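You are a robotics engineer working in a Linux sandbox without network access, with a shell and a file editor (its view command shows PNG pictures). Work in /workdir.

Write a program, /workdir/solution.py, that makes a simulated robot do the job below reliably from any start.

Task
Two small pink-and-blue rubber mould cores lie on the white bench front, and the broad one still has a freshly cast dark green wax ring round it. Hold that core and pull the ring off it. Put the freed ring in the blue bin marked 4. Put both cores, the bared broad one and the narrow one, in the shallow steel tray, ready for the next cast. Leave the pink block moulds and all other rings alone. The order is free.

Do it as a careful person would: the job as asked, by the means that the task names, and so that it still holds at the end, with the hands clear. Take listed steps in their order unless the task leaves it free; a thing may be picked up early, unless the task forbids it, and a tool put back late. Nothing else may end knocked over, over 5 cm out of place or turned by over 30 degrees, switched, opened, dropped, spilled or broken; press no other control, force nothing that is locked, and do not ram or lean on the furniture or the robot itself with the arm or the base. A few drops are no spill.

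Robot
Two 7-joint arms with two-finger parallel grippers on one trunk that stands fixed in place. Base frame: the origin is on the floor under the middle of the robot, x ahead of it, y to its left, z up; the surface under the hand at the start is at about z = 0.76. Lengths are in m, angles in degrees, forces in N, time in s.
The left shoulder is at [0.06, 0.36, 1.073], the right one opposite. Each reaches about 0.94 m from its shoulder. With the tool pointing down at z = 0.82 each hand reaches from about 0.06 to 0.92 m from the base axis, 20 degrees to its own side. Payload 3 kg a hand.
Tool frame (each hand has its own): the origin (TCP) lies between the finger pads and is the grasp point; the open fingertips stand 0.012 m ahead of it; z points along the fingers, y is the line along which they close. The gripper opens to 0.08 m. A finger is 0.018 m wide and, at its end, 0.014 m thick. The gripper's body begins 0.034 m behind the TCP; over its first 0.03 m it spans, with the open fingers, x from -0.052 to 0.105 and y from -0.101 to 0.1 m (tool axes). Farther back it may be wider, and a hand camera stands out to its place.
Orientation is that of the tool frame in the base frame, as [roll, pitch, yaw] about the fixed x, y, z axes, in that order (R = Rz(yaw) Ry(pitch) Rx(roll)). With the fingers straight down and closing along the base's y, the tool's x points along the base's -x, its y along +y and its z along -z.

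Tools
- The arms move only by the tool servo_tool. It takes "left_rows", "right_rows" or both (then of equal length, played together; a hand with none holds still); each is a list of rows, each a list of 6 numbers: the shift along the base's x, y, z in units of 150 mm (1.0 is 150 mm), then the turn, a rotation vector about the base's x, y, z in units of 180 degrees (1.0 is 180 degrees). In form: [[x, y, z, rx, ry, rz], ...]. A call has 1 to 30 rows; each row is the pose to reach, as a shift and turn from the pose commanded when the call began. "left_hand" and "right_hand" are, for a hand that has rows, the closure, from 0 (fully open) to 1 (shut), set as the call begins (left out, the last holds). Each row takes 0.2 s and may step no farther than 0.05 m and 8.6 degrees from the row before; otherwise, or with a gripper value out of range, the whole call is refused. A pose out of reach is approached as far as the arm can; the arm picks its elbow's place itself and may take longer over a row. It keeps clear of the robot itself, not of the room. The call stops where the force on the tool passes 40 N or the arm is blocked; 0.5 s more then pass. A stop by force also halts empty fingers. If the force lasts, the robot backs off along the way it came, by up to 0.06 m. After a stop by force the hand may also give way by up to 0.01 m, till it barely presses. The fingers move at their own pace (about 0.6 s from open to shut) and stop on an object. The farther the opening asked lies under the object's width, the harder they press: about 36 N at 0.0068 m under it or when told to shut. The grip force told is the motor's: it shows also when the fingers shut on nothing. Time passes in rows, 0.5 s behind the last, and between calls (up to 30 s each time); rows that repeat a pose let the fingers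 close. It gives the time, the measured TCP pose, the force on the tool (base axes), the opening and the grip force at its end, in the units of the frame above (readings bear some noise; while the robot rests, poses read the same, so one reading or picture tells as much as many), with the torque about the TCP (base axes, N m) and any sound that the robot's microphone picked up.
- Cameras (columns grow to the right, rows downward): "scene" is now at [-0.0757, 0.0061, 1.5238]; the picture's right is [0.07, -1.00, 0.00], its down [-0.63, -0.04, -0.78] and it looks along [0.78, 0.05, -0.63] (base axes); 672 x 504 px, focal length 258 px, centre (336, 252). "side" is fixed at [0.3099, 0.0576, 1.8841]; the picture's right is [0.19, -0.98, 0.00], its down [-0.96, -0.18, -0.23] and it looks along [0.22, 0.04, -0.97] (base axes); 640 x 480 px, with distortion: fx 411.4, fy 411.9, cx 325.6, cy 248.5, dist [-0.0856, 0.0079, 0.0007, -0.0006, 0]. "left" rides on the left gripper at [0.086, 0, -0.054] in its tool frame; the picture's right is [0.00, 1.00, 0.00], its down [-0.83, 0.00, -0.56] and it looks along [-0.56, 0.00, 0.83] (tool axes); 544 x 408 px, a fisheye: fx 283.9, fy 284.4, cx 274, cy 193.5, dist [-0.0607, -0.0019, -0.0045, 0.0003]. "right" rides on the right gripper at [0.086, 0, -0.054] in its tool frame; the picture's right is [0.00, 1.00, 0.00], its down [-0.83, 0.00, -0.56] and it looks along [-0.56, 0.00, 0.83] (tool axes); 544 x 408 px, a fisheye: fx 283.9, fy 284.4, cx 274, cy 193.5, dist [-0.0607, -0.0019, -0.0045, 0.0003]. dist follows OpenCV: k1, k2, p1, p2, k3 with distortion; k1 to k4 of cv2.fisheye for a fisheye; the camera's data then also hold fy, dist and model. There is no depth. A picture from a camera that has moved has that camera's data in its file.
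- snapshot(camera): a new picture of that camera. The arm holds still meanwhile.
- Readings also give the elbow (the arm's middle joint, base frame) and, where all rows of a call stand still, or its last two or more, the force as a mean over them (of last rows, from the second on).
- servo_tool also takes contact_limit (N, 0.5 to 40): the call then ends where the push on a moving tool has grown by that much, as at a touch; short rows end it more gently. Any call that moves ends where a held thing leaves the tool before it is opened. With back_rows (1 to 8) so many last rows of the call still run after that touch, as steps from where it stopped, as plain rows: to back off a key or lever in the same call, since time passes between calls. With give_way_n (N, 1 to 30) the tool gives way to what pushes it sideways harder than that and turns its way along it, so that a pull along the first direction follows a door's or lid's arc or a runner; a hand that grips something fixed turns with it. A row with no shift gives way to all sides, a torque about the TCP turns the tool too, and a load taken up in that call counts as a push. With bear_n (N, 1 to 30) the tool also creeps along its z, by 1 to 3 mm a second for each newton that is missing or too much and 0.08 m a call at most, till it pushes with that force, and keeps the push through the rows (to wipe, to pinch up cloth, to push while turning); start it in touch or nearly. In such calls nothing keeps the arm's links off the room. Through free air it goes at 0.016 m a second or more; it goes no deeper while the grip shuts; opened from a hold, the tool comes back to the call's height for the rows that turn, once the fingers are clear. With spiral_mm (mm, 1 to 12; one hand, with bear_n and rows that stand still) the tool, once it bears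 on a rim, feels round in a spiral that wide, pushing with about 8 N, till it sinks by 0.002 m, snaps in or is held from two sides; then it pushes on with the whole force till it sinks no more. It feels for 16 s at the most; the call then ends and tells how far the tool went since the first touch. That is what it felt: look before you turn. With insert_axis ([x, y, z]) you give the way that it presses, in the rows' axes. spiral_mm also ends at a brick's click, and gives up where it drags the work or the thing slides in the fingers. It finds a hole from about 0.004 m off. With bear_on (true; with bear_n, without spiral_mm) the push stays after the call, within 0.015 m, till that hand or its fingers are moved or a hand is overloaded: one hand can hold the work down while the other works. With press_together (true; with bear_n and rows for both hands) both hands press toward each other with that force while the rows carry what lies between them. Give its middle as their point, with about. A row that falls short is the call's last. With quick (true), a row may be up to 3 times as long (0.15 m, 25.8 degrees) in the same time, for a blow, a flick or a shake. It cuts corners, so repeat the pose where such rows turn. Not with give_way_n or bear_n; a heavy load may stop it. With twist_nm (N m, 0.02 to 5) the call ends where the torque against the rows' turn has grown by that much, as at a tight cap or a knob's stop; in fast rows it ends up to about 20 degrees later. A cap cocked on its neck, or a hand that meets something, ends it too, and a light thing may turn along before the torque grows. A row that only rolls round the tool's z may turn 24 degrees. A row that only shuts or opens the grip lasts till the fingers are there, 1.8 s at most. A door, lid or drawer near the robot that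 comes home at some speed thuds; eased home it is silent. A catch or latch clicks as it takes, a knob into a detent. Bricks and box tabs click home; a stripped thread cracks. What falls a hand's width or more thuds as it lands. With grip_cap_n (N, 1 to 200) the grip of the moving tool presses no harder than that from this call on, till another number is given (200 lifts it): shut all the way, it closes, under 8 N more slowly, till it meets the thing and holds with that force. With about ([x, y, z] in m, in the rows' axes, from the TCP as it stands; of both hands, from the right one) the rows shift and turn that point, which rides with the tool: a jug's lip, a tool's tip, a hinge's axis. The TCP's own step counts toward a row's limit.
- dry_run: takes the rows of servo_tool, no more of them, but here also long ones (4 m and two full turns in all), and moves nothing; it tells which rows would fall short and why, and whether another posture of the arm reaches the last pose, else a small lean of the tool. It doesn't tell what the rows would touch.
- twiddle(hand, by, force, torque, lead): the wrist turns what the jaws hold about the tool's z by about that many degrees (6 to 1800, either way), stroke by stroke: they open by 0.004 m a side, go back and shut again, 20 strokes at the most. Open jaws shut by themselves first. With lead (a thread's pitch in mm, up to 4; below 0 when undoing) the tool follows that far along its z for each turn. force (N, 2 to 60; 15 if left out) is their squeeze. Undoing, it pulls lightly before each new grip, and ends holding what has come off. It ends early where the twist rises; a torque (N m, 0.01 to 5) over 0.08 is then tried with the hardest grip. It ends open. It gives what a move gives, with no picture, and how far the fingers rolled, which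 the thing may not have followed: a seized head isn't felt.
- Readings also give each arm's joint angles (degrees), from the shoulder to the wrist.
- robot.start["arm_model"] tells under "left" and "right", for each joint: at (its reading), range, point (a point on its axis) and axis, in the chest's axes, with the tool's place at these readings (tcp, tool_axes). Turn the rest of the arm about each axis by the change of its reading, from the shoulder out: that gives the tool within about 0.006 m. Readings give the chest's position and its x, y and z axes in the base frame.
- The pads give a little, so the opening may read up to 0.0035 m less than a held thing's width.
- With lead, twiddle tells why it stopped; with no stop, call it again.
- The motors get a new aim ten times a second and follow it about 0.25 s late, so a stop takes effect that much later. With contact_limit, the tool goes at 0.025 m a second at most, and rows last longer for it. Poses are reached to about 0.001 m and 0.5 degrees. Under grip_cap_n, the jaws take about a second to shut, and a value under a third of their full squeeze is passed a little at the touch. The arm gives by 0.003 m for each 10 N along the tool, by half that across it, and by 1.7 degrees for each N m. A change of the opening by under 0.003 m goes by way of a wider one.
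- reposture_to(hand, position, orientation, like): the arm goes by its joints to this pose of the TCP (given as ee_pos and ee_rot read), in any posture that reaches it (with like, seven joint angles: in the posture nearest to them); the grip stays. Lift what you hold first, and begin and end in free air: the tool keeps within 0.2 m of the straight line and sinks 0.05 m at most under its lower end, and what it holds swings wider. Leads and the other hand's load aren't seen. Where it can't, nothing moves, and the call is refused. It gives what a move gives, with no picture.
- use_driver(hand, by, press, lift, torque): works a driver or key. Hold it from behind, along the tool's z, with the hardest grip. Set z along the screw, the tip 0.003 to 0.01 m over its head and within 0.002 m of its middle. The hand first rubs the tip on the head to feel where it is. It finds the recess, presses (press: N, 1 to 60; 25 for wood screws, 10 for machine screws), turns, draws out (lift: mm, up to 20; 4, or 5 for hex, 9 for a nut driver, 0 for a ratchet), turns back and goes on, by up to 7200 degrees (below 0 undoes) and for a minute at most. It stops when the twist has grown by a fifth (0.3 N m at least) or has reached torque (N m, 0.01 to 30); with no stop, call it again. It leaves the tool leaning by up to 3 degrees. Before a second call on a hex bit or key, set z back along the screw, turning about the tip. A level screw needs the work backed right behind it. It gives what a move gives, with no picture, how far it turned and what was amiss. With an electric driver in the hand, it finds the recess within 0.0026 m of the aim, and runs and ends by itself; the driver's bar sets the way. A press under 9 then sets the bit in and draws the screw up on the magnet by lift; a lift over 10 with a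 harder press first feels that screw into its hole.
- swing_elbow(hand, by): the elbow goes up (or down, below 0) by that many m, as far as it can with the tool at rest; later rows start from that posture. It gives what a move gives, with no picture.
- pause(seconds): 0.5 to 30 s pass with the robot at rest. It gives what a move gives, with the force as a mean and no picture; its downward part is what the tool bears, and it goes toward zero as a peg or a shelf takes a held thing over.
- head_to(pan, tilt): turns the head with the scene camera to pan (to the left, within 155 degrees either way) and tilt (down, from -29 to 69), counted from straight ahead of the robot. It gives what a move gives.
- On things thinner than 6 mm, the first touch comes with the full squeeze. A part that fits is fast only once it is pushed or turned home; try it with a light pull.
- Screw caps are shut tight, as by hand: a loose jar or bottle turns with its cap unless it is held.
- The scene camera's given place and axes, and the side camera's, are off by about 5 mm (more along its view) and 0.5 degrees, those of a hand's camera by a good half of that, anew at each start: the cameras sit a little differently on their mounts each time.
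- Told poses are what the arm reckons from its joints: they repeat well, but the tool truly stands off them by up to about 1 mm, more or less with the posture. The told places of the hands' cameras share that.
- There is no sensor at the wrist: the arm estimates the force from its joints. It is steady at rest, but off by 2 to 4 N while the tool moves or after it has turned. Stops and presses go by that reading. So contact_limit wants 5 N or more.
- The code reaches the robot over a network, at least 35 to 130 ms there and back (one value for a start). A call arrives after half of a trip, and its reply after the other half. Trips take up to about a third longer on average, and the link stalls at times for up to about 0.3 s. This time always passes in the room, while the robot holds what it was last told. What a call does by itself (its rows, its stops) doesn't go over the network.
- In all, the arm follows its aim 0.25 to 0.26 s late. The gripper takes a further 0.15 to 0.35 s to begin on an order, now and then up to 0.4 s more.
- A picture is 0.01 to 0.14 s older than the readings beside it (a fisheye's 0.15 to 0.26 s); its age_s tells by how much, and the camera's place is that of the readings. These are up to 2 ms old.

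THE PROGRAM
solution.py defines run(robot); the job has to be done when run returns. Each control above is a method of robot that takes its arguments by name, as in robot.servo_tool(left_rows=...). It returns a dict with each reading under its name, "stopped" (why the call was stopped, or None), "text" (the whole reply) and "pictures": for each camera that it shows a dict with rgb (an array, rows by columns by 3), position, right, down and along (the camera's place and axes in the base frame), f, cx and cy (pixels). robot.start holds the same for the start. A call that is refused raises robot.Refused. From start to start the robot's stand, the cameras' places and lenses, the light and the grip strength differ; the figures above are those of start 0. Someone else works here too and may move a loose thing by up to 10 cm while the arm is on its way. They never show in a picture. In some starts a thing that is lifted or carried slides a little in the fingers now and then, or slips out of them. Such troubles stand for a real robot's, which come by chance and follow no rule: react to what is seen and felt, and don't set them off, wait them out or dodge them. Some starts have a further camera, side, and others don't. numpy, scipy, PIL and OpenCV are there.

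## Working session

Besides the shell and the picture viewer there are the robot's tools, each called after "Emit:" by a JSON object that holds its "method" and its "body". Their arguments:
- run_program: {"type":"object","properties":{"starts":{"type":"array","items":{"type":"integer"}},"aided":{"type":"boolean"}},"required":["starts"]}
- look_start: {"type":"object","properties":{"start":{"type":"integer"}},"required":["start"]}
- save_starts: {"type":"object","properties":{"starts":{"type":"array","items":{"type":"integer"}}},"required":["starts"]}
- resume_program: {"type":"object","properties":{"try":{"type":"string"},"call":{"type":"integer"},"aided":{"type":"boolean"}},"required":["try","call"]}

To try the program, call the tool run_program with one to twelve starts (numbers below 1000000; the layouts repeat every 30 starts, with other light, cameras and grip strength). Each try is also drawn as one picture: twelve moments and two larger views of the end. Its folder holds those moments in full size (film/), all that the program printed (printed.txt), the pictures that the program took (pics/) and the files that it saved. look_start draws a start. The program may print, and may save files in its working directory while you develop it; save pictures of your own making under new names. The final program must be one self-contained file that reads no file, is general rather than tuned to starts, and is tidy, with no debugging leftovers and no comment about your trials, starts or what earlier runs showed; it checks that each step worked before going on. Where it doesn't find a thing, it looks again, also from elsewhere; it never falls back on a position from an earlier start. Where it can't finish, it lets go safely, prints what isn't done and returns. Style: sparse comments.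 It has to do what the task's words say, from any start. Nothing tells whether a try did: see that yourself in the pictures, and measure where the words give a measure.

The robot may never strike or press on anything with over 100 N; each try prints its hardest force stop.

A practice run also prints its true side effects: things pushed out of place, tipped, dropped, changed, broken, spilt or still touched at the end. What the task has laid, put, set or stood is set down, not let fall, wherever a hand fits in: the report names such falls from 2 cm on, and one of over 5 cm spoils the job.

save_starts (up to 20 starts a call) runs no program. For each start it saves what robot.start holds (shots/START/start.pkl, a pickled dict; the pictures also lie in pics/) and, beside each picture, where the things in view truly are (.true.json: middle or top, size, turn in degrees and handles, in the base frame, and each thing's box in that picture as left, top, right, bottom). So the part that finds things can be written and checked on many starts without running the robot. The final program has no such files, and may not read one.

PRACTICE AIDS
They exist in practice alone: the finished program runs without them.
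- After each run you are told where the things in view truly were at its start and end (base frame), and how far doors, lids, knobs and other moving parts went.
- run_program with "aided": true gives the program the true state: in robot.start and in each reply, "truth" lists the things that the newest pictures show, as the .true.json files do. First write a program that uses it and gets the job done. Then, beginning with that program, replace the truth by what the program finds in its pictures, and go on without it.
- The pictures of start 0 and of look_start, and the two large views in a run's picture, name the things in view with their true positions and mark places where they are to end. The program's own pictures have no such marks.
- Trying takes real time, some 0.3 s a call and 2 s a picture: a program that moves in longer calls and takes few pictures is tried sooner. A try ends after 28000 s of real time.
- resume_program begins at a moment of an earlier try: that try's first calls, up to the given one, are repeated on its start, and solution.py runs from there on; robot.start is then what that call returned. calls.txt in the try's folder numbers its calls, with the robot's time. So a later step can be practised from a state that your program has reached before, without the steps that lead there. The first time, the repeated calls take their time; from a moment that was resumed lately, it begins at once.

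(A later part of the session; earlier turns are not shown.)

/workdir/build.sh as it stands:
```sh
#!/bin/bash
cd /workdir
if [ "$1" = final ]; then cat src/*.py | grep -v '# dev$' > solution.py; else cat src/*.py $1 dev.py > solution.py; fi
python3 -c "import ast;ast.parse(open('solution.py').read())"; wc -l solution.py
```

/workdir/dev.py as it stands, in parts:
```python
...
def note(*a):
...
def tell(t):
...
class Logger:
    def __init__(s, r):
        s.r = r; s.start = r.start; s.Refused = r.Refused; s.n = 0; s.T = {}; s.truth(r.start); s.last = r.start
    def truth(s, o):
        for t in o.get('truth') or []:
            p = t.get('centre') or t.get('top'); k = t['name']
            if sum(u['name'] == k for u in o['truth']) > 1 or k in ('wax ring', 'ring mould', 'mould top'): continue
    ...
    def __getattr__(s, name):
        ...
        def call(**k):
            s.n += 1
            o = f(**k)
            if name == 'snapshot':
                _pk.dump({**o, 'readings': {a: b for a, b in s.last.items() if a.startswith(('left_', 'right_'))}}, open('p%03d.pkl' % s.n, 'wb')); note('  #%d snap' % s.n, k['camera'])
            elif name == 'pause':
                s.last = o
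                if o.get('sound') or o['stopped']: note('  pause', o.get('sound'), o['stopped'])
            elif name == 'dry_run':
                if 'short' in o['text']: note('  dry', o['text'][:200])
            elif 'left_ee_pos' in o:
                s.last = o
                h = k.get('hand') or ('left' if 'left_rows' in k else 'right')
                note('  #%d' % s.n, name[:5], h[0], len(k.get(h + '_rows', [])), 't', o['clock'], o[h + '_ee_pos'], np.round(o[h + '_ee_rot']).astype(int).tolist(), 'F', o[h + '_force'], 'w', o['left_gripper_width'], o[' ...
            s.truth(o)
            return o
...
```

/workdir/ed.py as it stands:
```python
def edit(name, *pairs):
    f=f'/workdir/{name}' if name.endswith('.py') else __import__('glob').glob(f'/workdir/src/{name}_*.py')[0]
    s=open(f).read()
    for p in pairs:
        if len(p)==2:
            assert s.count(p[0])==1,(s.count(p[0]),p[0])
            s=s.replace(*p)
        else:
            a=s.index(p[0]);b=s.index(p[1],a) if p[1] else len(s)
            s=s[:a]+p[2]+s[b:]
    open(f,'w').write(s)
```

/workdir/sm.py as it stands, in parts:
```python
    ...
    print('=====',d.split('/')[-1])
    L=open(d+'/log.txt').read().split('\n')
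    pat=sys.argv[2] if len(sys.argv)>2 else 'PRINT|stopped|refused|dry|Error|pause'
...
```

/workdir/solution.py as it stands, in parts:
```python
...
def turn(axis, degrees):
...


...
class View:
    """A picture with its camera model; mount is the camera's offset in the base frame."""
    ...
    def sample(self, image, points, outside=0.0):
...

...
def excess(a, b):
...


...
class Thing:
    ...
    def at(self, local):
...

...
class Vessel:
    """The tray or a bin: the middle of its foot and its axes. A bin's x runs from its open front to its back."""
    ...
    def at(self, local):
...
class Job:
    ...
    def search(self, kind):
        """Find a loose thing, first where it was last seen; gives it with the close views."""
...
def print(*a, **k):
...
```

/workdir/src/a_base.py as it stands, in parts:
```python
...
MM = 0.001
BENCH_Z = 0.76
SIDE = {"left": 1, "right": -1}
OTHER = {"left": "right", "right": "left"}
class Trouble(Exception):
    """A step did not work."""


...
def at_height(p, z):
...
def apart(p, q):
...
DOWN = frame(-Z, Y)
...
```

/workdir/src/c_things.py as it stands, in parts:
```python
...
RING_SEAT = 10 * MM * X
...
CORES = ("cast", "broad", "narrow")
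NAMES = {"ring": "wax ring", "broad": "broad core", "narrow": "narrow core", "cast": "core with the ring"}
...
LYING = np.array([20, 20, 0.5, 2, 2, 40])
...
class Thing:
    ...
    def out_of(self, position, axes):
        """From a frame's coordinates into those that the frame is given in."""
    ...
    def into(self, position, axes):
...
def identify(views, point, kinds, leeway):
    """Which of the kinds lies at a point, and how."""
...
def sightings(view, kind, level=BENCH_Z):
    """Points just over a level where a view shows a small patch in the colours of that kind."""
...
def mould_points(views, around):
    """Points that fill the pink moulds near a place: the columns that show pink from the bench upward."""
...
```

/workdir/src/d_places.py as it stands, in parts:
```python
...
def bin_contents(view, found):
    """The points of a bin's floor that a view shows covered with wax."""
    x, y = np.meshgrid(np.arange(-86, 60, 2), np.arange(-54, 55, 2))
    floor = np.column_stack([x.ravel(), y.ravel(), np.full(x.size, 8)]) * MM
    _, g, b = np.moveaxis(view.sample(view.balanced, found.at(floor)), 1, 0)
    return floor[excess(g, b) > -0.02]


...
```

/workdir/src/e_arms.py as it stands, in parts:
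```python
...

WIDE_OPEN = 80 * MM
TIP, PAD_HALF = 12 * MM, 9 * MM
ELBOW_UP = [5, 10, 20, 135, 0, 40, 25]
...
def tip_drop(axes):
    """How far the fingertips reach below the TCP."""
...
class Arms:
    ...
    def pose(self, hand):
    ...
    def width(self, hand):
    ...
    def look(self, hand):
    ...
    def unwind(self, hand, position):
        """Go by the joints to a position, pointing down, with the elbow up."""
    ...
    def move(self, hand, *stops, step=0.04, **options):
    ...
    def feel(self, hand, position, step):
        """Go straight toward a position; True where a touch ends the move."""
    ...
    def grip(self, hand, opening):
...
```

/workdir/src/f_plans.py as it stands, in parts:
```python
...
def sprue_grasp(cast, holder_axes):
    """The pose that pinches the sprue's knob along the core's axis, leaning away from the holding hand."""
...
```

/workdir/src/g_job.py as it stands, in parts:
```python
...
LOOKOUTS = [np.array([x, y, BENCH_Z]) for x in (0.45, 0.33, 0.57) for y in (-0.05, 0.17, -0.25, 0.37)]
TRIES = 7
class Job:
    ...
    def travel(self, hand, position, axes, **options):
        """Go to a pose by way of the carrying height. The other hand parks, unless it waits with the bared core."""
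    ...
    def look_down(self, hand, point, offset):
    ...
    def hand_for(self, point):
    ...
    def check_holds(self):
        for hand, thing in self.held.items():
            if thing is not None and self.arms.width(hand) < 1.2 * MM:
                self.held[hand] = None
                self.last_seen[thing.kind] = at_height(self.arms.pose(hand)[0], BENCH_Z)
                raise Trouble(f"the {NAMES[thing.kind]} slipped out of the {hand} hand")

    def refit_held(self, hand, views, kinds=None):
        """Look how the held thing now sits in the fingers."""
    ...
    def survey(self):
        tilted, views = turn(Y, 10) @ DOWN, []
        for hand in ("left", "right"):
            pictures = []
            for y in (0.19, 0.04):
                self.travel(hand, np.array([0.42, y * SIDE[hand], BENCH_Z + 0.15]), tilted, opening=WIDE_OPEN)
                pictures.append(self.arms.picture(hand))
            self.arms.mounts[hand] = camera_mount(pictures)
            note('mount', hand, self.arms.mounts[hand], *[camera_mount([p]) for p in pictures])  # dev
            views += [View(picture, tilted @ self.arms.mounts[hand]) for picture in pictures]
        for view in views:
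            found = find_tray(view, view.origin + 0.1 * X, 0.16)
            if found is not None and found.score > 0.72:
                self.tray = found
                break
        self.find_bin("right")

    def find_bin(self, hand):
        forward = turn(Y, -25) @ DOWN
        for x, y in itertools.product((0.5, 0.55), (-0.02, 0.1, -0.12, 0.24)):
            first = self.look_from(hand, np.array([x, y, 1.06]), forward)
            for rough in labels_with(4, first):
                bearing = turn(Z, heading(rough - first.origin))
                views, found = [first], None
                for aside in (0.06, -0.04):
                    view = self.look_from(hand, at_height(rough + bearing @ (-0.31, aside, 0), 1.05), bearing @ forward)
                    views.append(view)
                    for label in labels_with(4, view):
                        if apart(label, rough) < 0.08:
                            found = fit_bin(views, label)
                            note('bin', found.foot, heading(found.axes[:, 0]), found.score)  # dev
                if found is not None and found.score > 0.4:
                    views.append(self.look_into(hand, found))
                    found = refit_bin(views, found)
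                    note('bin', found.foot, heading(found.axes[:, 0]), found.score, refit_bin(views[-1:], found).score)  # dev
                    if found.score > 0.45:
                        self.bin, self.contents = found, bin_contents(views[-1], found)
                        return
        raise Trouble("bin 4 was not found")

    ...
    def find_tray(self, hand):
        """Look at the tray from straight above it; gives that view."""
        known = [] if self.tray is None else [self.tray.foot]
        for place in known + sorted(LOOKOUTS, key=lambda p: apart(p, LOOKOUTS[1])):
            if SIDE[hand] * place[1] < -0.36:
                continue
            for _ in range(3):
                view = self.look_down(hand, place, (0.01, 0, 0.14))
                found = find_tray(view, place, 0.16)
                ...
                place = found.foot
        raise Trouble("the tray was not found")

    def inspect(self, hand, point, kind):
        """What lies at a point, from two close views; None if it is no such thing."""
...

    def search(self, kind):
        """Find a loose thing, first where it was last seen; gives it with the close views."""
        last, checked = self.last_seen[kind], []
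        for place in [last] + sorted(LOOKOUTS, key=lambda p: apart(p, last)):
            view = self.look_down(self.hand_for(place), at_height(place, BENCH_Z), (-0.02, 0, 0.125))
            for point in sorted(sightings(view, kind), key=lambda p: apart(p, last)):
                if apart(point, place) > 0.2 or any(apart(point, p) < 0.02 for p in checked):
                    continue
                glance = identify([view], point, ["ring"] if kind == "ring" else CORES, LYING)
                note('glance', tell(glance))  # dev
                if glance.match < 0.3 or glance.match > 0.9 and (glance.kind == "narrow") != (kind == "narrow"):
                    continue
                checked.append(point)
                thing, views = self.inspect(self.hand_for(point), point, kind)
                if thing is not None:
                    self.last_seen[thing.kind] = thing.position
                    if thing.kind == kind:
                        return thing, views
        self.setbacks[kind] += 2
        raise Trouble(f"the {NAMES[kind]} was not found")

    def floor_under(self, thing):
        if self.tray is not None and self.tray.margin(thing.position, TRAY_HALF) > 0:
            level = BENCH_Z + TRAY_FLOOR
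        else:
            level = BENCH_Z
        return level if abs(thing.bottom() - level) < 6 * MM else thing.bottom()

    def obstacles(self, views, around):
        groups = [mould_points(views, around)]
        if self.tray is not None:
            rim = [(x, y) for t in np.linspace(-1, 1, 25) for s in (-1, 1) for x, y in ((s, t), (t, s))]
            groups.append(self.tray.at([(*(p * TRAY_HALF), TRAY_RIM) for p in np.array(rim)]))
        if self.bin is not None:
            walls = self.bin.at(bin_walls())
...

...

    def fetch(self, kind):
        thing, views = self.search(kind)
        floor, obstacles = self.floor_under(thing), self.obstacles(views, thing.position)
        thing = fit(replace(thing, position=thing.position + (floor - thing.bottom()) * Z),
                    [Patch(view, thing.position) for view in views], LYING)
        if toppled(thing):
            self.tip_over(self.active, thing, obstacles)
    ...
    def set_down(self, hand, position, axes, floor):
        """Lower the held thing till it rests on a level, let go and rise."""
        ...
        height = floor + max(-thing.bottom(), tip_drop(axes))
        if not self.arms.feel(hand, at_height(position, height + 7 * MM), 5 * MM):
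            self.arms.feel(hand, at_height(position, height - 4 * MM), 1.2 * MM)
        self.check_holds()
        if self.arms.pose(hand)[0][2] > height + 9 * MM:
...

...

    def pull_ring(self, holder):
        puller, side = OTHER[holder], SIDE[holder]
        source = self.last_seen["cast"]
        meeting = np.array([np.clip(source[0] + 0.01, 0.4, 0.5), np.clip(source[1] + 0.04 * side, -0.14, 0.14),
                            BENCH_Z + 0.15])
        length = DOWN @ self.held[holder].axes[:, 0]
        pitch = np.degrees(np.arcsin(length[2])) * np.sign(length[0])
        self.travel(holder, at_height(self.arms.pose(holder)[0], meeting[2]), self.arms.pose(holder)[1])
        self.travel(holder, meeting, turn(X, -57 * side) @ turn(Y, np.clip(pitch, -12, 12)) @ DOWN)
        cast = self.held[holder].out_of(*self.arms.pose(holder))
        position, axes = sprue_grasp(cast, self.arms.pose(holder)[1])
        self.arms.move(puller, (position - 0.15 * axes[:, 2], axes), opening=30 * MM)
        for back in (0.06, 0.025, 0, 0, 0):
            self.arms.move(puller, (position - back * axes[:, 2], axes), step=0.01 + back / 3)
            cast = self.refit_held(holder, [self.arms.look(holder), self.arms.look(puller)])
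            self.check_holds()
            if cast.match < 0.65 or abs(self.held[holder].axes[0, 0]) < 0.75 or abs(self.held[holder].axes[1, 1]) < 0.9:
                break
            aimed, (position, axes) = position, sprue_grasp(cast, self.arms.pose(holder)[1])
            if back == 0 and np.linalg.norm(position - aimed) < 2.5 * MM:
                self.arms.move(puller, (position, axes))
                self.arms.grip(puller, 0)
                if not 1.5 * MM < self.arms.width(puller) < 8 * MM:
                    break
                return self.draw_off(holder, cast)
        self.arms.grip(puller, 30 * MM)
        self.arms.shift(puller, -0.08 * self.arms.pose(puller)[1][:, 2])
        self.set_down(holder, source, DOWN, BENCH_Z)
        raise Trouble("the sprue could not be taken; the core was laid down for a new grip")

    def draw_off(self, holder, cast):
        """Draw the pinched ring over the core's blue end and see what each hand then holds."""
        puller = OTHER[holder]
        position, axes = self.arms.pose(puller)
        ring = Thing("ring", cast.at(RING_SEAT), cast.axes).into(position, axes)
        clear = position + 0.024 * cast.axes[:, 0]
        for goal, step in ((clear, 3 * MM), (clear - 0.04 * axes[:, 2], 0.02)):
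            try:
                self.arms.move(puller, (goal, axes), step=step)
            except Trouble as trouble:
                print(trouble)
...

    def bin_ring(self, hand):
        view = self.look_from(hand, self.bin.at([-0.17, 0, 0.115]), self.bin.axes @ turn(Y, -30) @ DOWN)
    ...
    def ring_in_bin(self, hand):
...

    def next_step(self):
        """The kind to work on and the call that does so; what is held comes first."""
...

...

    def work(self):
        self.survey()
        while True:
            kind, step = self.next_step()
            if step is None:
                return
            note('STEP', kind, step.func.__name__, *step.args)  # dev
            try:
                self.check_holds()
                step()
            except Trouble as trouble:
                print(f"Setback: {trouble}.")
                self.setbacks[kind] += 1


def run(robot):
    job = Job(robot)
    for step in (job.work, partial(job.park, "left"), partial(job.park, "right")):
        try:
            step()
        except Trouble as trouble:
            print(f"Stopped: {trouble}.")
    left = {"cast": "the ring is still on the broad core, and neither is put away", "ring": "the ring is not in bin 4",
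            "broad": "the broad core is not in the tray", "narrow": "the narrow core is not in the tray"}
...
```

View /workdir/v/a.png

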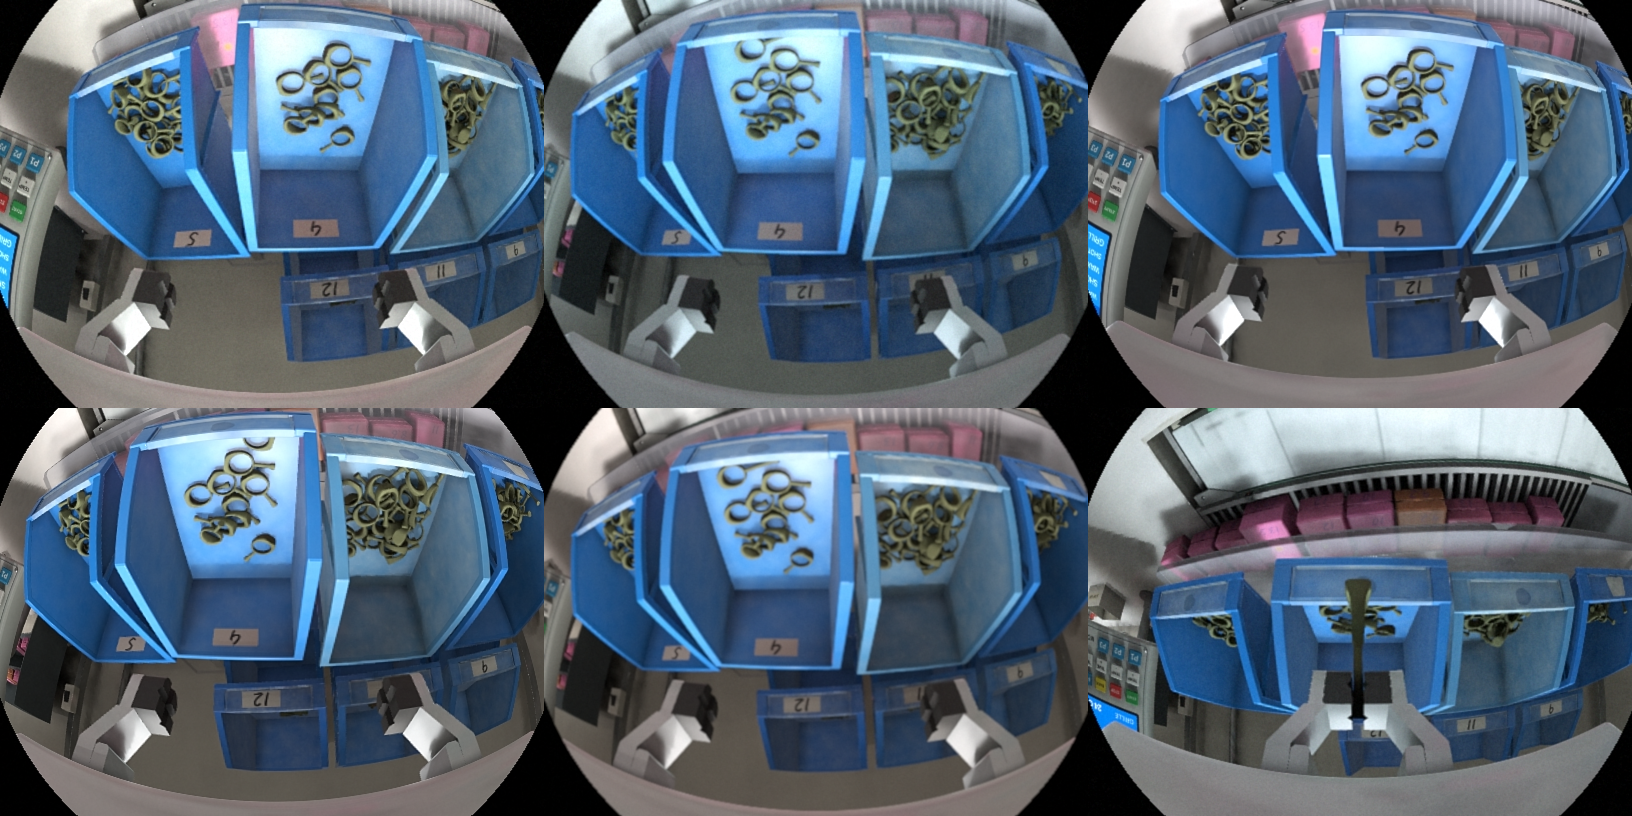

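```bash
cd /workdir && cat > t_bc.py <<'EOF'
import re,glob,numpy as np,cv2,geo
import solution as S
S.note=lambda *a:None
CA=np.array([[0,1,0],[-0.8268,0,-0.5625],[-0.5625,0,0.8268]])
def arr(s): return np.array([float(x) for x in s.split()])
rows=[]
for d in sorted(glob.glob('runs/010_*')+glob.glob('runs/009_*')):
    L=open(d+'/log.txt').read()
    M={h:arr(re.search(r'mount %s \[(.*?)\]'%h,L)[1]) for h in S.SIDE}
    b=re.findall(r'\nbin \[(.*?)\] (\S+)',L)[-1]; B=S.Vessel(arr(b[0]),S.turn(S.Z,float(b[1])),1)
    n=int(re.search(r'#(\d+) snap left\nnew wax',L)[1])
    col=[];out=[]
    for f,h in ((26,'right'),(n,'left')):
        p=geo.lp(d+'/p%03d.pkl'%f); v=S.View(p); v=S.View(p,v.axes.T@CA@M[h])
        x,y=np.meshgrid(np.arange(-86,60,2),np.arange(-54,55,2))
        fl=np.column_stack([x.ravel(),y.ravel(),np.full(x.size,8)])*S.MM
        r,g,bl=np.moveaxis(v.sample(v.balanced,B.at(fl)),1,0)
        m=(S.excess(r,bl)>-0.1)&(bl<0.6*np.percentile(bl,70))
        im=v.sample(v.rgb,B.at(fl)).reshape(x.shape+(3,))[:,:,::-1]
        col+=[im,np.repeat(m.reshape(x.shape)[...,None],3,2)*255]
        out.append(fl[m])
    new=[p for p in out[1] if np.linalg.norm(out[0]-p,axis=1).min()>0.005]
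    print(d,len(out[0]),len(out[1]),len(new))
    rows.append(np.vstack(col))
A=np.vstack([np.hstack(rows[:9]),np.hstack(rows[9:18])]).astype(np.uint8)
cv2.imwrite('v/a.png',cv2.resize(A,None,fx=2.5,fy=2.5,interpolation=cv2.INTER_NEAREST))
EOF
python3 t_bc.py
```

```text
runs/009_start10 615 709 61
runs/009_start11 660 705 23
runs/009_start12 598 701 23
runs/009_start13 726 749 49
runs/009_start14 656 757 57
runs/009_start5 650 719 50
runs/009_start6 644 782 33
runs/009_start7 670 713 46
runs/009_start8 641 542 29
runs/009_start9 625 781 55
runs/010_start15 596 666 69
runs/010_start16 526 642 33
runs/010_start17 523 616 44
runs/010_start18 527 620 32
runs/010_start19 520 527 30
runs/010_start20 566 660 55
runs/010_start21 572 640 45
runs/010_start22 514 592 43
```

View /workdir/v/a.png

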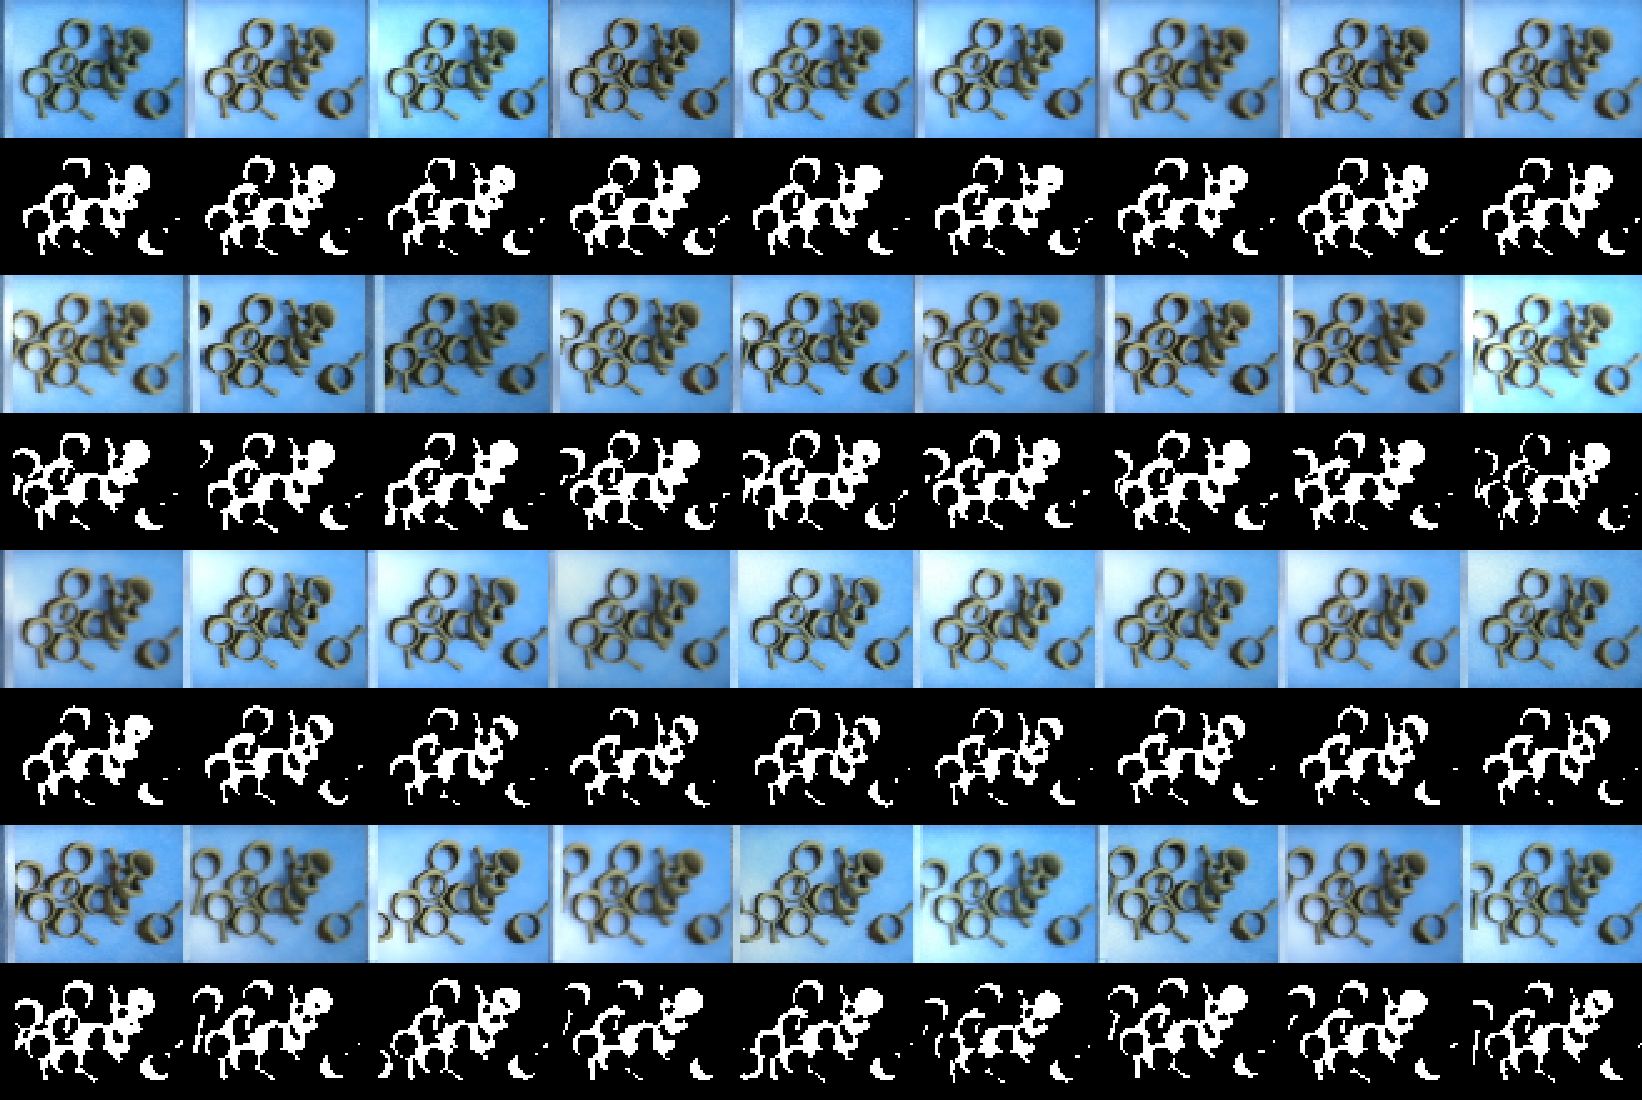

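```bash
cd /workdir && sed -i 's/m=(S.excess(r,bl)>-0.1)&(bl<0.6\*np.percentile(bl,70))/m=(S.excess(r,bl)>-0.2)\&(bl<0.68*np.percentile(bl,70))/' t_bc.py && python3 t_bc.py | awk '{printf "%s/%s/%s ", $2,$3,$4}'
```

```text
880/996/74 883/936/36 813/930/22 939/991/62 897/1005/70 888/977/69 896/1026/43 905/974/58 887/782/40 889/1046/62 865/973/107 802/898/35 818/923/85 797/901/40 812/826/52 818/965/97 847/933/72 774/892/73 
```

View /workdir/v/a.png

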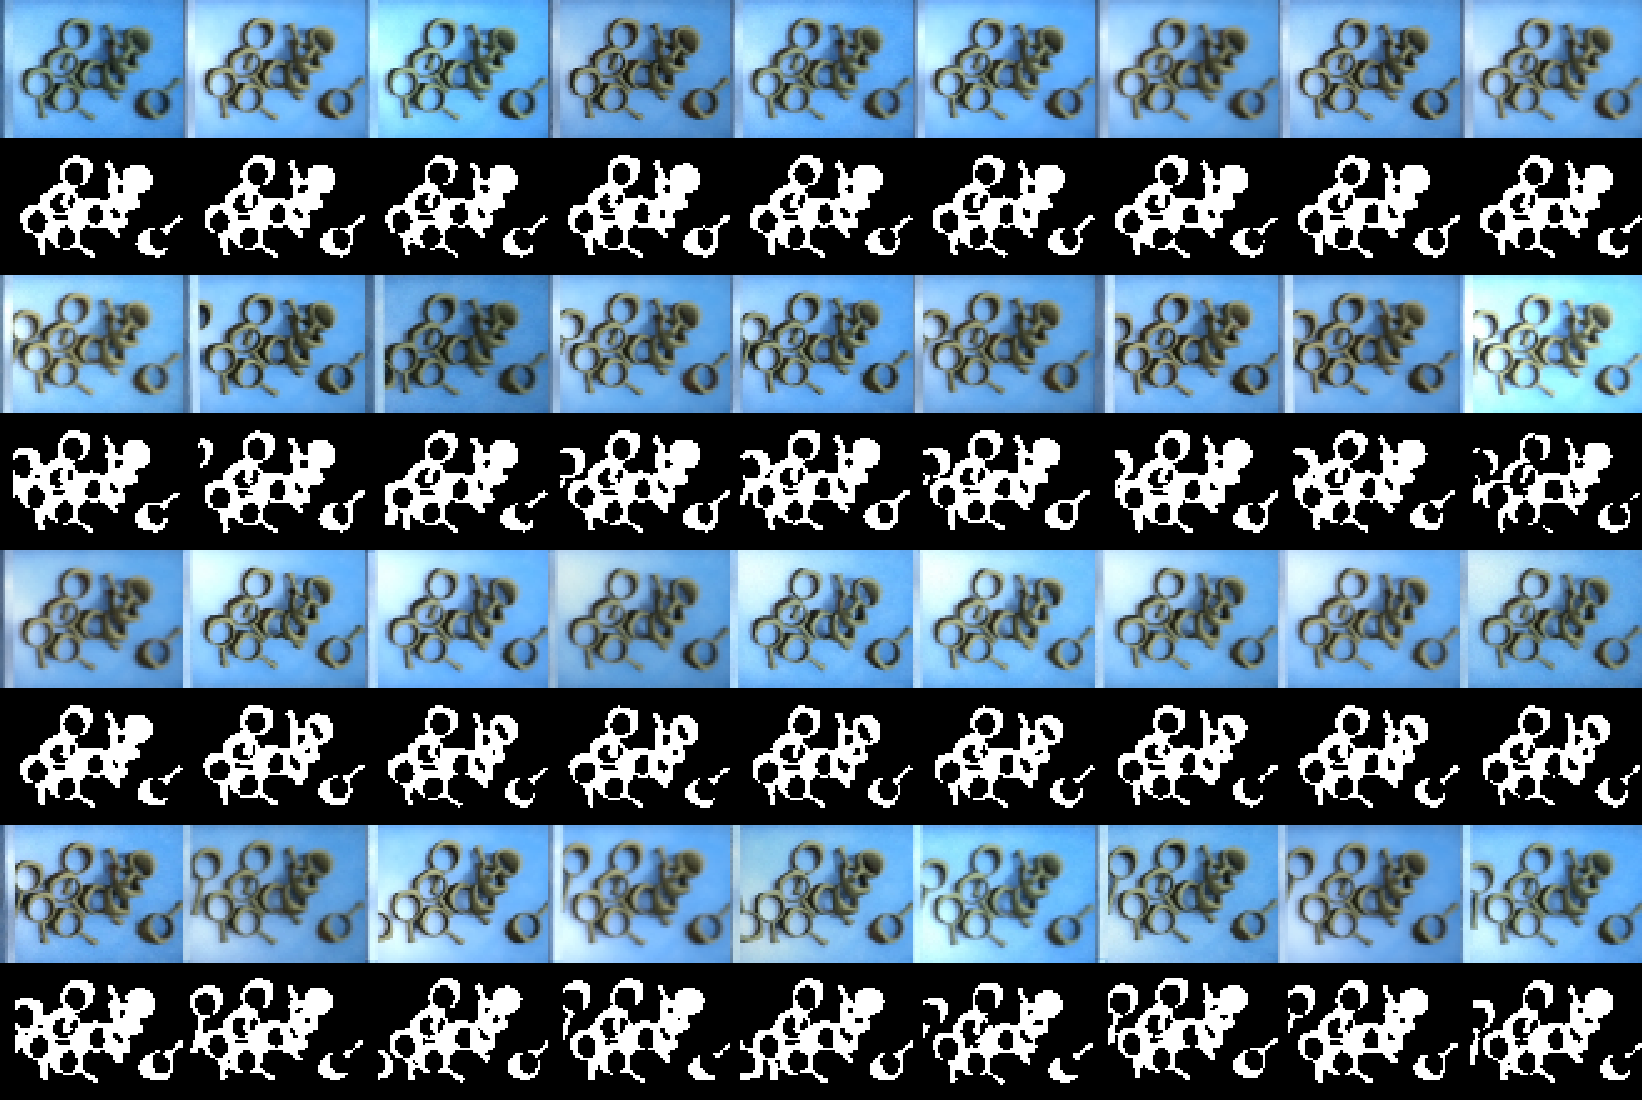

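```bash
cd /workdir && cat > e6.py <<'EOF'
from ed import edit
edit('d',
 ('''    _, g, b = np.moveaxis(view.sample(view.balanced, found.at(floor)), 1, 0)
    return floor[excess(g, b) > -0.02]
''','''    r, _, b = view.sample(view.balanced, found.at(floor)).T
    return floor[(excess(r, b) > -0.2) & (b < 0.68 * np.percentile(b, 70))]
'''))
edit('g',
 ('''                self.tray = found
                break
        self.find_bin("right")
''','''                self.tray = found
                break
'''),
 ('''        raise Trouble("bin 4 was not found")''','''        raise NotFound("bin 4 was not found")'''),
 ('''        raise Trouble("the tray was not found")''','''        raise NotFound("the tray was not found")'''),
 ('    def search(self, kind):','    def floor_under','''    def search(self, kind):
        """Find a loose thing, first where it was last seen; gives it with the close views."""
        last, checked, met = self.last_seen[kind], [], set()
        # A ring that lies far off is one of the others.
        radius = 0.35 if kind == "ring" else 1.0
        for place in [last] + sorted((p for p in LOOKOUTS if apart(p, last) < radius), key=partial(apart, last)):
            view = self.look_down(self.hand_for(place), at_height(place, BENCH_Z), (-0.02, 0, 0.125))
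            for point in sorted(sightings(view, kind), key=partial(apart, last)):
                if apart(point, place) > 0.2 or apart(point, last) > radius or any(apart(point, p) < 0.02 for p in checked):
                    continue
                glance = identify([view], point, ["ring"] if kind == "ring" else CORES, LYING)
                note('glance', tell(glance))  # dev
                if glance.match < 0.3 or glance.match > 0.9 and (glance.kind == "narrow") != (kind == "narrow"):
                    continue
                checked.append(point)
                thing, views = self.inspect(self.hand_for(point), point, kind)
                if thing is not None:
                    self.last_seen[thing.kind] = thing.position
                    met.add(thing.kind)
                    if thing.kind == kind:
                        return thing, views
        if kind == "cast" and "broad" in met or kind == "broad" and "cast" in met and "ring" in self.todo:
            self.plan(ring_is_off=kind == "cast")
        raise NotFound(f"the {NAMES[kind]} was not found")

'''),
 ('''        groups = [mould_points(views, around)]
''','''        groups = [mould_points(views, around)]
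        for core in sightings(views[-1], "broad"):
            if apart(core, around) > 0.02:
                groups.append(core + np.array(list(itertools.product((-8, 8), (-8, 8), (0, 5)))) * MM)
'''),
 ('''    def fetch(self, kind):
''','''    def fetch(self, kind):
        if kind == "cast" and self.bin is None:
            self.find_bin("right")
        if kind == "ring" and apart(self.last_seen[kind], self.bin.foot) < 0.16 and self.ring_in_bin(self.active):
            return
'''),
 ('''        if not self.arms.feel(hand, at_height(position, height + 7 * MM), 5 * MM):
            self.arms.feel(hand, at_height(position, height - 4 * MM), 1.2 * MM)
''','''        if not self.arms.feel(hand, at_height(position, height + 7 * MM), 5 * MM):
            self.arms.feel(hand, at_height(position, max(height - 3 * MM, floor + tip_drop(axes) + MM)), 1.2 * MM)
'''),
 ('    def pull_ring(self, holder):','    def bin_ring','''    def pull_ring(self, holder):
        side, source = SIDE[holder], self.last_seen["cast"]
        meeting = np.array([np.clip(source[0] + 0.01, 0.4, 0.5), np.clip(source[1] + 0.04 * side, -0.14, 0.14),
                            BENCH_Z + 0.15])
        length = DOWN @ self.held[holder].axes[:, 0]
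        pitch = np.degrees(np.arcsin(length[2])) * np.sign(length[0])
        self.travel(holder, at_height(self.arms.pose(holder)[0], meeting[2]), self.arms.pose(holder)[1])
        self.travel(holder, meeting, turn(X, -57 * side) @ turn(Y, np.clip(pitch, -12, 12)) @ DOWN)
        try:
            if self.take_sprue(holder):
                self.draw_off(holder)
        finally:
            self.part_hands(holder)
        if "cast" in self.todo:
            for hand in filter(self.held.get, SIDE):
                self.set_down(hand, source, DOWN, BENCH_Z)
            raise Trouble("the ring did not come off")

    def take_sprue(self, holder):
        """Bring the other hand to the sprue's knob, aiming anew on the way, and pinch it."""
        puller = OTHER[holder]
        cast = self.held[holder].out_of(*self.arms.pose(holder))
        position, axes = sprue_grasp(cast, self.arms.pose(holder)[1])
        self.arms.move(puller, (position - 0.15 * axes[:, 2], axes), opening=30 * MM)
        for back in (0.06, 0.025, 0, 0, 0):
            self.arms.move(puller, (position - back * axes[:, 2], axes), step=0.01 + back / 3)
            cast = self.refit_held(holder, [self.arms.look(holder), self.arms.look(puller)])
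            self.check_holds()
            if cast.match < 0.65 or abs(self.held[holder].axes[0, 0]) < 0.75 or abs(self.held[holder].axes[1, 1]) < 0.9:
                break
            aimed, (position, axes) = position, sprue_grasp(cast, self.arms.pose(holder)[1])
            if back == 0 and np.linalg.norm(position - aimed) < 2.5 * MM:
                self.arms.move(puller, (position, axes))
                self.arms.grip(puller, 0)
                return 1.5 * MM < self.arms.width(puller) < 8 * MM
        return False

    def draw_off(self, holder):
        """Draw the pinched ring over the core's blue end and see what each hand then holds."""
        puller = OTHER[holder]
        cast = self.held[holder].out_of(*self.arms.pose(holder))
        position, axes = self.arms.pose(puller)
        ring = Thing("ring", cast.at(RING_SEAT), cast.axes).into(position, axes)
        clear = position + 0.024 * cast.axes[:, 0]
        for goal, step in ((clear, 3 * MM), (clear - 0.04 * axes[:, 2], 0.02)):
            attempt(self.arms.move, puller, (goal, axes), step=step)
        view = self.arms.look(puller)
        self.last_seen.update(dict.fromkeys(("ring", "broad", "cast"), at_height(cast.position, BENCH_Z)))
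        if self.arms.width(puller) > EMPTY:
            self.held[puller] = ring
        if self.arms.width(holder) < EMPTY:
            self.held[holder] = None
        if all(self.held.values()):
            self.held[holder] = replace(self.held[holder], kind="broad")
            self.refit_held(puller, [view])
        elif self.held[puller]:
            self.refit_held(puller, [view], ["ring", "cast"])
        elif self.held[holder]:
            self.refit_held(holder, [view], ["broad", "cast"])
        if any(thing and thing.kind != "cast" for thing in self.held.values()):
            self.plan(ring_is_off=True)

    def part_hands(self, holder):
        puller = OTHER[holder]
        if not self.held[puller]:
            self.arms.grip(puller, 30 * MM)
            attempt(self.arms.shift, puller, -0.05 * self.arms.pose(puller)[1][:, 2])
        attempt(self.arms.shift, holder, 0.06 * SIDE[holder] * Y)
        self.arms.unwind(puller, at_height(self.arms.pose(puller)[0] + 0.03 * SIDE[puller] * Y, BENCH_Z + 0.2))

'''),
 ('''    def next_step(self):''','''    def plan(self, ring_is_off):
        self.todo = (["ring", "broad"] if ring_is_off else ["cast"]) + [kind for kind in self.todo if kind == "narrow"]

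    def next_step(self):'''),
 ('self.arms.width(hand) < 1.2 * MM','self.arms.width(hand) < EMPTY'),
 ('    def work(self):','    left = {','''    def work(self):
        attempt(self.survey)
        for _ in range(8 * TRIES):
            kind, step = self.next_step()
            if step is None:
                return
            note('STEP', kind, step.func.__name__, *step.args)  # dev
            try:
                self.check_holds()
                step()
            except Trouble as trouble:
                print(f"Setback: {trouble}.")
                self.setbacks[kind] += trouble.weight


def run(robot):
    job = Job(robot)
    job.work()
    for hand in SIDE:
        attempt(job.park, hand)
'''))
edit('a',('''    """A step did not work."""
''','''    """A step did not work; it uses up that many of a thing's tries."""
    weight = 1


class NotFound(Trouble):
    weight = 3


def attempt(action, *arguments, **options):
    try:
        action(*arguments, **options)
    except Trouble as trouble:
        print(f"Setback: {trouble}.")
'''))
edit('e',('WIDE_OPEN = 80 * MM\n','WIDE_OPEN, EMPTY = 80 * MM, 1.2 * MM\n'))
EOF
python3 e6.py
cat > fault.py <<'EOF'

# ---- fault injection (development only)
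import os as _os
FAULTS = {}
def pick_fault():
    import re
    m = re.search(r'start(\d+)', _os.getcwd())
    if m: return FAULTS.get(int(m[1]), [])
    for k in sorted(FAULTS):
        try:
            _os.mkdir('/tmp/fault_%d' % k); return FAULTS[k]
        except FileExistsError: pass
    return []
EOF
python3 - <<'EOF'
from ed import edit
edit('dev.py',
("s.truth(r.start); s.last = r.start\n","s.truth(r.start); s.last = r.start\n        s.faults = list(pick_fault()) if 'pick_fault' in globals() else []\n        if 'pick_fault' in globals(): note('FAULTS', s.faults, _os.getcwd())\n"),
("""            o = f(**k)
""","""            if s.faults and name == 'servo_tool' and s.n >= s.faults[0][0]:
                _, h, share, more = s.faults.pop(0)
                key = 'left_rows' if 'left_rows' in k else 'right_rows'
                rows = np.array(k[key]); cut = int(len(rows) * share)
                if cut:
                    f(**{**k, key: rows[:cut].tolist()})
                    b = rows[cut - 1]
                    k[key] = [np.append(r[:3] - b[:3], (Rotation.from_rotvec(r[3:] * np.pi) * Rotation.from_rotvec(b[3:] * np.pi).inv()).as_rotvec() / np.pi).tolist() for r in rows[cut:]]
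                f(**{h + '_rows': [[0.0] * 6], h + '_hand': float(np.clip(1 - (s.last[h + '_gripper_width'] + more) / 0.08, 0, 1))})
                q = f(**{h + '_rows': [[0.0] * 6], h + '_hand': 1.0})
                note('  FAULT', h, q[h + '_ee_pos'], q[h + '_gripper_width'], q.get('sound'))
            o = f(**k)
"""))
EOF
cat > f1.py <<'EOF'
FAULTS.update({100: [(48, 'right', 0.3, 0.008)], 101: [(49, 'right', 0.3, 0.008)], 102: [(56, 'right', 0, 0.02)], 103: [(69, 'left', 0.5, 0.008)],
   104: [(74, 'left', 0.6, 0.008)], 105: [(90, 'right', 0.6, 0.01)]})
EOF
./build.sh "fault.py f1.py"
```

```text
1366 solution.py
```

Emit:
{"method": "run_program", "body": {"starts": [100,101], "aided": true}}

```text
start 100: the program ran to its end; ended at 228 s after 164 calls; force stops 0; side effects: none; picture: runs/011_start100/film.png
truly, at the start (base frame, m): broad mould core middle [0.398, 0.008, 0.769], turned 22.0 degrees; freshly cast wax ring middle [0.402, 0.024, 0.772], turned 22.0 degrees; parts bin marked four top [0.78, -0.008, 0.864], turned -100.0 degrees; steel ring tray top [0.39, 0.22, 0.763], turned -90.0 degrees; narrow mould core middle [0.462, -0.074, 0.766], turned -79.0 degrees; emergency stop middle [0.605, -0.437, 1.057], slid to 0.0 (shut 0.0, open 0.007); stop key middle [0.706, -0.325, 0.989], slid to -0.0 (shut 0.0, open 0.002); start key middle [0.726, -0.303, 0.989], slid to -0.0 (shut 0.0, open 0.002); back key middle [0.686, -0.347, 0.989], slid to -0.0 (shut 0.0, open 0.002); fan key middle [0.667, -0.368, 0.989], slid to -0.0 (shut 0.0, open 0.002); heat key middle [0.647, -0.39, 0.989], slid to -0.0 (shut 0.0, open 0.002); temp minus key middle [0.702, -0.321, 0.963], slid to -0.0 (shut 0.0, open 0.002); temp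 plus key middle [0.721, -0.299, 0.963], slid to -0.0 (shut 0.0, open 0.002); time plus key middle [0.682, -0.343, 0.963], slid to -0.0 (shut 0.0, open 0.002); time minus key middle [0.662, -0.365, 0.963], slid to -0.0 (shut 0.0, open 0.002); zero key middle [0.643, -0.387, 0.963], slid to -0.0 (shut 0.0, open 0.002)
truly, at the end (base frame, m): broad mould core middle [0.388, 0.197, 0.769], turned -178.0 degrees; freshly cast wax ring middle [0.703, -0.006, 0.868], turned -178.0 degrees; parts bin marked four top [0.78, -0.008, 0.864], turned -100.0 degrees; steel ring tray top [0.39, 0.22, 0.763], turned -90.0 degrees; narrow mould core middle [0.373, 0.245, 0.769], turned -90.0 degrees; emergency stop middle [0.605, -0.437, 1.057], slid to 0.0 (shut 0.0, open 0.007); power switch middle [0.595, -0.428, 0.964], turned to 90.0 degrees (shut 0.0, open 90.0); heat key middle [0.647, -0.39, 0.989], slid to -0.0 (shut 0.0, open 0.002); zero key middle [0.643, -0.387, 0.963], slid to -0.0 (shut 0.0, open 0.002); work card middle [0.445, 0.486, 0.76], its own corners [[0.434, 0.576, 0.76], [0.364, 0.445, 0.761], [0.457, 0.396, 0.76], [0.526, 0.527, 0.76]], 100% lying open; sample case lid middle [0.374, 0.655, 0.789], turned to -0.0 degrees (shut 0.0, open 105.0); fan key middle [0.667, -0.368, 0.989], slid to -0.0 (shut 0.0, open 0.002); time minus key middle [0.662, -0.365, 0.963], slid to -0.0 (shut 0.0, open 0.002); sample case middle [0.375, 0.655, 0.773], turned -90.0 degrees; wax ring middle [0.519, 0.576, 0.776], turned -87.0 degrees; ring mould middle [0.507, 0.575, 0.77], turned -87.0 degrees
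truly, parts that move: emergency stop slides from 0 (shut) to 7 (open) mm: 0 at the start, 0 to 0 on the way, 0 at the end; stop key slides from 0 (shut) to 2 (open) mm: -0 at the start, -0 to -0 on the way, -0 at the end; start key slides from 0 (shut) to 2 (open) mm: -0 at the start, -0 to -0 on the way, -0 at the end; back key slides from 0 (shut) to 2 (open) mm: -0 at the start, -0 to -0 on the way, -0 at the end; fan key slides from 0 (shut) to 2 (open) mm: -0 at the start, -0 to -0 on the way, -0 at the end; heat key slides from 0 (shut) to 2 (open) mm: -0 at the start, -0 to -0 on the way, -0 at the end; temp minus key slides from 0 (shut) to 2 (open) mm: -0 at the start, -0 to -0 on the way, -0 at the end; temp plus key slides from 0 (shut) to 2 (open) mm: -0 at the start, -0 to -0 on the way, -0 at the end
Setback: the core with the ring slipped out of the right hand.
Done.

start 101: the program ran to its end; ended at 220 s after 165 calls; force stops 0; side effects: none; picture: runs/011_start101/film.png
truly, at the start (base frame, m): broad mould core middle [0.448, -0.092, 0.769], turned 22.0 degrees; freshly cast wax ring middle [0.452, -0.076, 0.772], turned 22.0 degrees; parts bin marked four top [0.83, -0.108, 0.864], turned -100.0 degrees; steel ring tray top [0.44, 0.12, 0.763], turned -90.0 degrees; narrow mould core middle [0.512, -0.174, 0.766], turned -79.0 degrees; emergency stop middle [0.655, -0.537, 1.057], slid to 0.0 (shut 0.0, open 0.007); heat key middle [0.697, -0.49, 0.989], slid to -0.0 (shut 0.0, open 0.002); fan key middle [0.717, -0.468, 0.989], slid to -0.0 (shut 0.0, open 0.002); back key middle [0.736, -0.447, 0.989], slid to -0.0 (shut 0.0, open 0.002); power switch middle [0.645, -0.528, 0.964], turned to 90.0 degrees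 (shut 0.0, open 90.0); stop key middle [0.756, -0.425, 0.989], slid to -0.0 (shut 0.0, open 0.002); zero key middle [0.693, -0.487, 0.963], slid to -0.0 (shut 0.0, open 0.002); time minus key middle [0.712, -0.465, 0.963], slid to -0.0 (shut 0.0, open 0.002); time plus key middle [0.732, -0.443, 0.963], slid to -0.0 (shut 0.0, open 0.002); start key middle [0.776, -0.403, 0.989], slid to -0.0 (shut 0.0, open 0.002); temp minus key middle [0.752, -0.421, 0.963], slid to -0.0 (shut 0.0, open 0.002)
truly, at the end (base frame, m): broad mould core middle [0.438, 0.096, 0.769], turned 180.0 degrees; freshly cast wax ring middle [0.754, -0.103, 0.868], turned -170.0 degrees; parts bin marked four top [0.83, -0.108, 0.864], turned -100.0 degrees; steel ring tray top [0.44, 0.12, 0.763], turned -90.0 degrees; narrow mould core middle [0.433, 0.144, 0.769], turned -90.0 degrees; emergency stop middle [0.655, -0.537, 1.057], slid to 0.0 (shut 0.0, open 0.007); sample case lid middle [0.424, 0.555, 0.789], turned to -0.0 degrees (shut 0.0, open 105.0); power switch middle [0.645, -0.528, 0.964], turned to 90.0 degrees (shut 0.0, open 90.0); sample case middle [0.425, 0.555, 0.773], turned -90.0 degrees; heat key middle [0.697, -0.49, 0.989], slid to -0.0 (shut 0.0, open 0.002); zero key middle [0.693, -0.487, 0.963], slid to -0.0 (shut 0.0, open 0.002); work card middle [0.495, 0.386, 0.76], its own corners [[0.484, 0.476, 0.76], [0.414, 0.345, 0.761], [0.507, 0.296, 0.76], [0.576, 0.427, 0.76]], 100% lying open; wax ring middle [0.569, 0.476, 0.776], turned -87.0 degrees; talc pouch middle [0.474, -0.296, 0.778]; ring mould middle [0.557, 0.475, 0.77], turned -87.0 degrees; mould top middle [0.545, 0.533, 0.769], turned -79.0 degrees
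truly, parts that move: emergency stop slides from 0 (shut) to 7 (open) mm: 0 at the start, 0 to 0 on the way, 0 at the end; heat key slides from 0 (shut) to 2 (open) mm: -0 at the start, -0 to -0 on the way, -0 at the end; fan key slides from 0 (shut) to 2 (open) mm: -0 at the start, -0 to -0 on the way, -0 at the end; back key slides from 0 (shut) to 2 (open) mm: -0 at the start, -0 to -0 on the way, -0 at the end; power switch turns from 0 (shut) to 90 (open) degrees: 90 at the start, 90 to 90 on the way, 90 at the end; stop key slides from 0 (shut) to 2 (open) mm: -0 at the start, -0 to -0 on the way, -0 at the end; zero key slides from 0 (shut) to 2 (open) mm: -0 at the start, -0 to -0 on the way, -0 at the end; time minus key slides from 0 (shut) to 2 (open) mm: -0 at the start, -0 to -0 on the way, -0 at the end
Setback: the core with the ring slipped out of the right hand.
Done.
```

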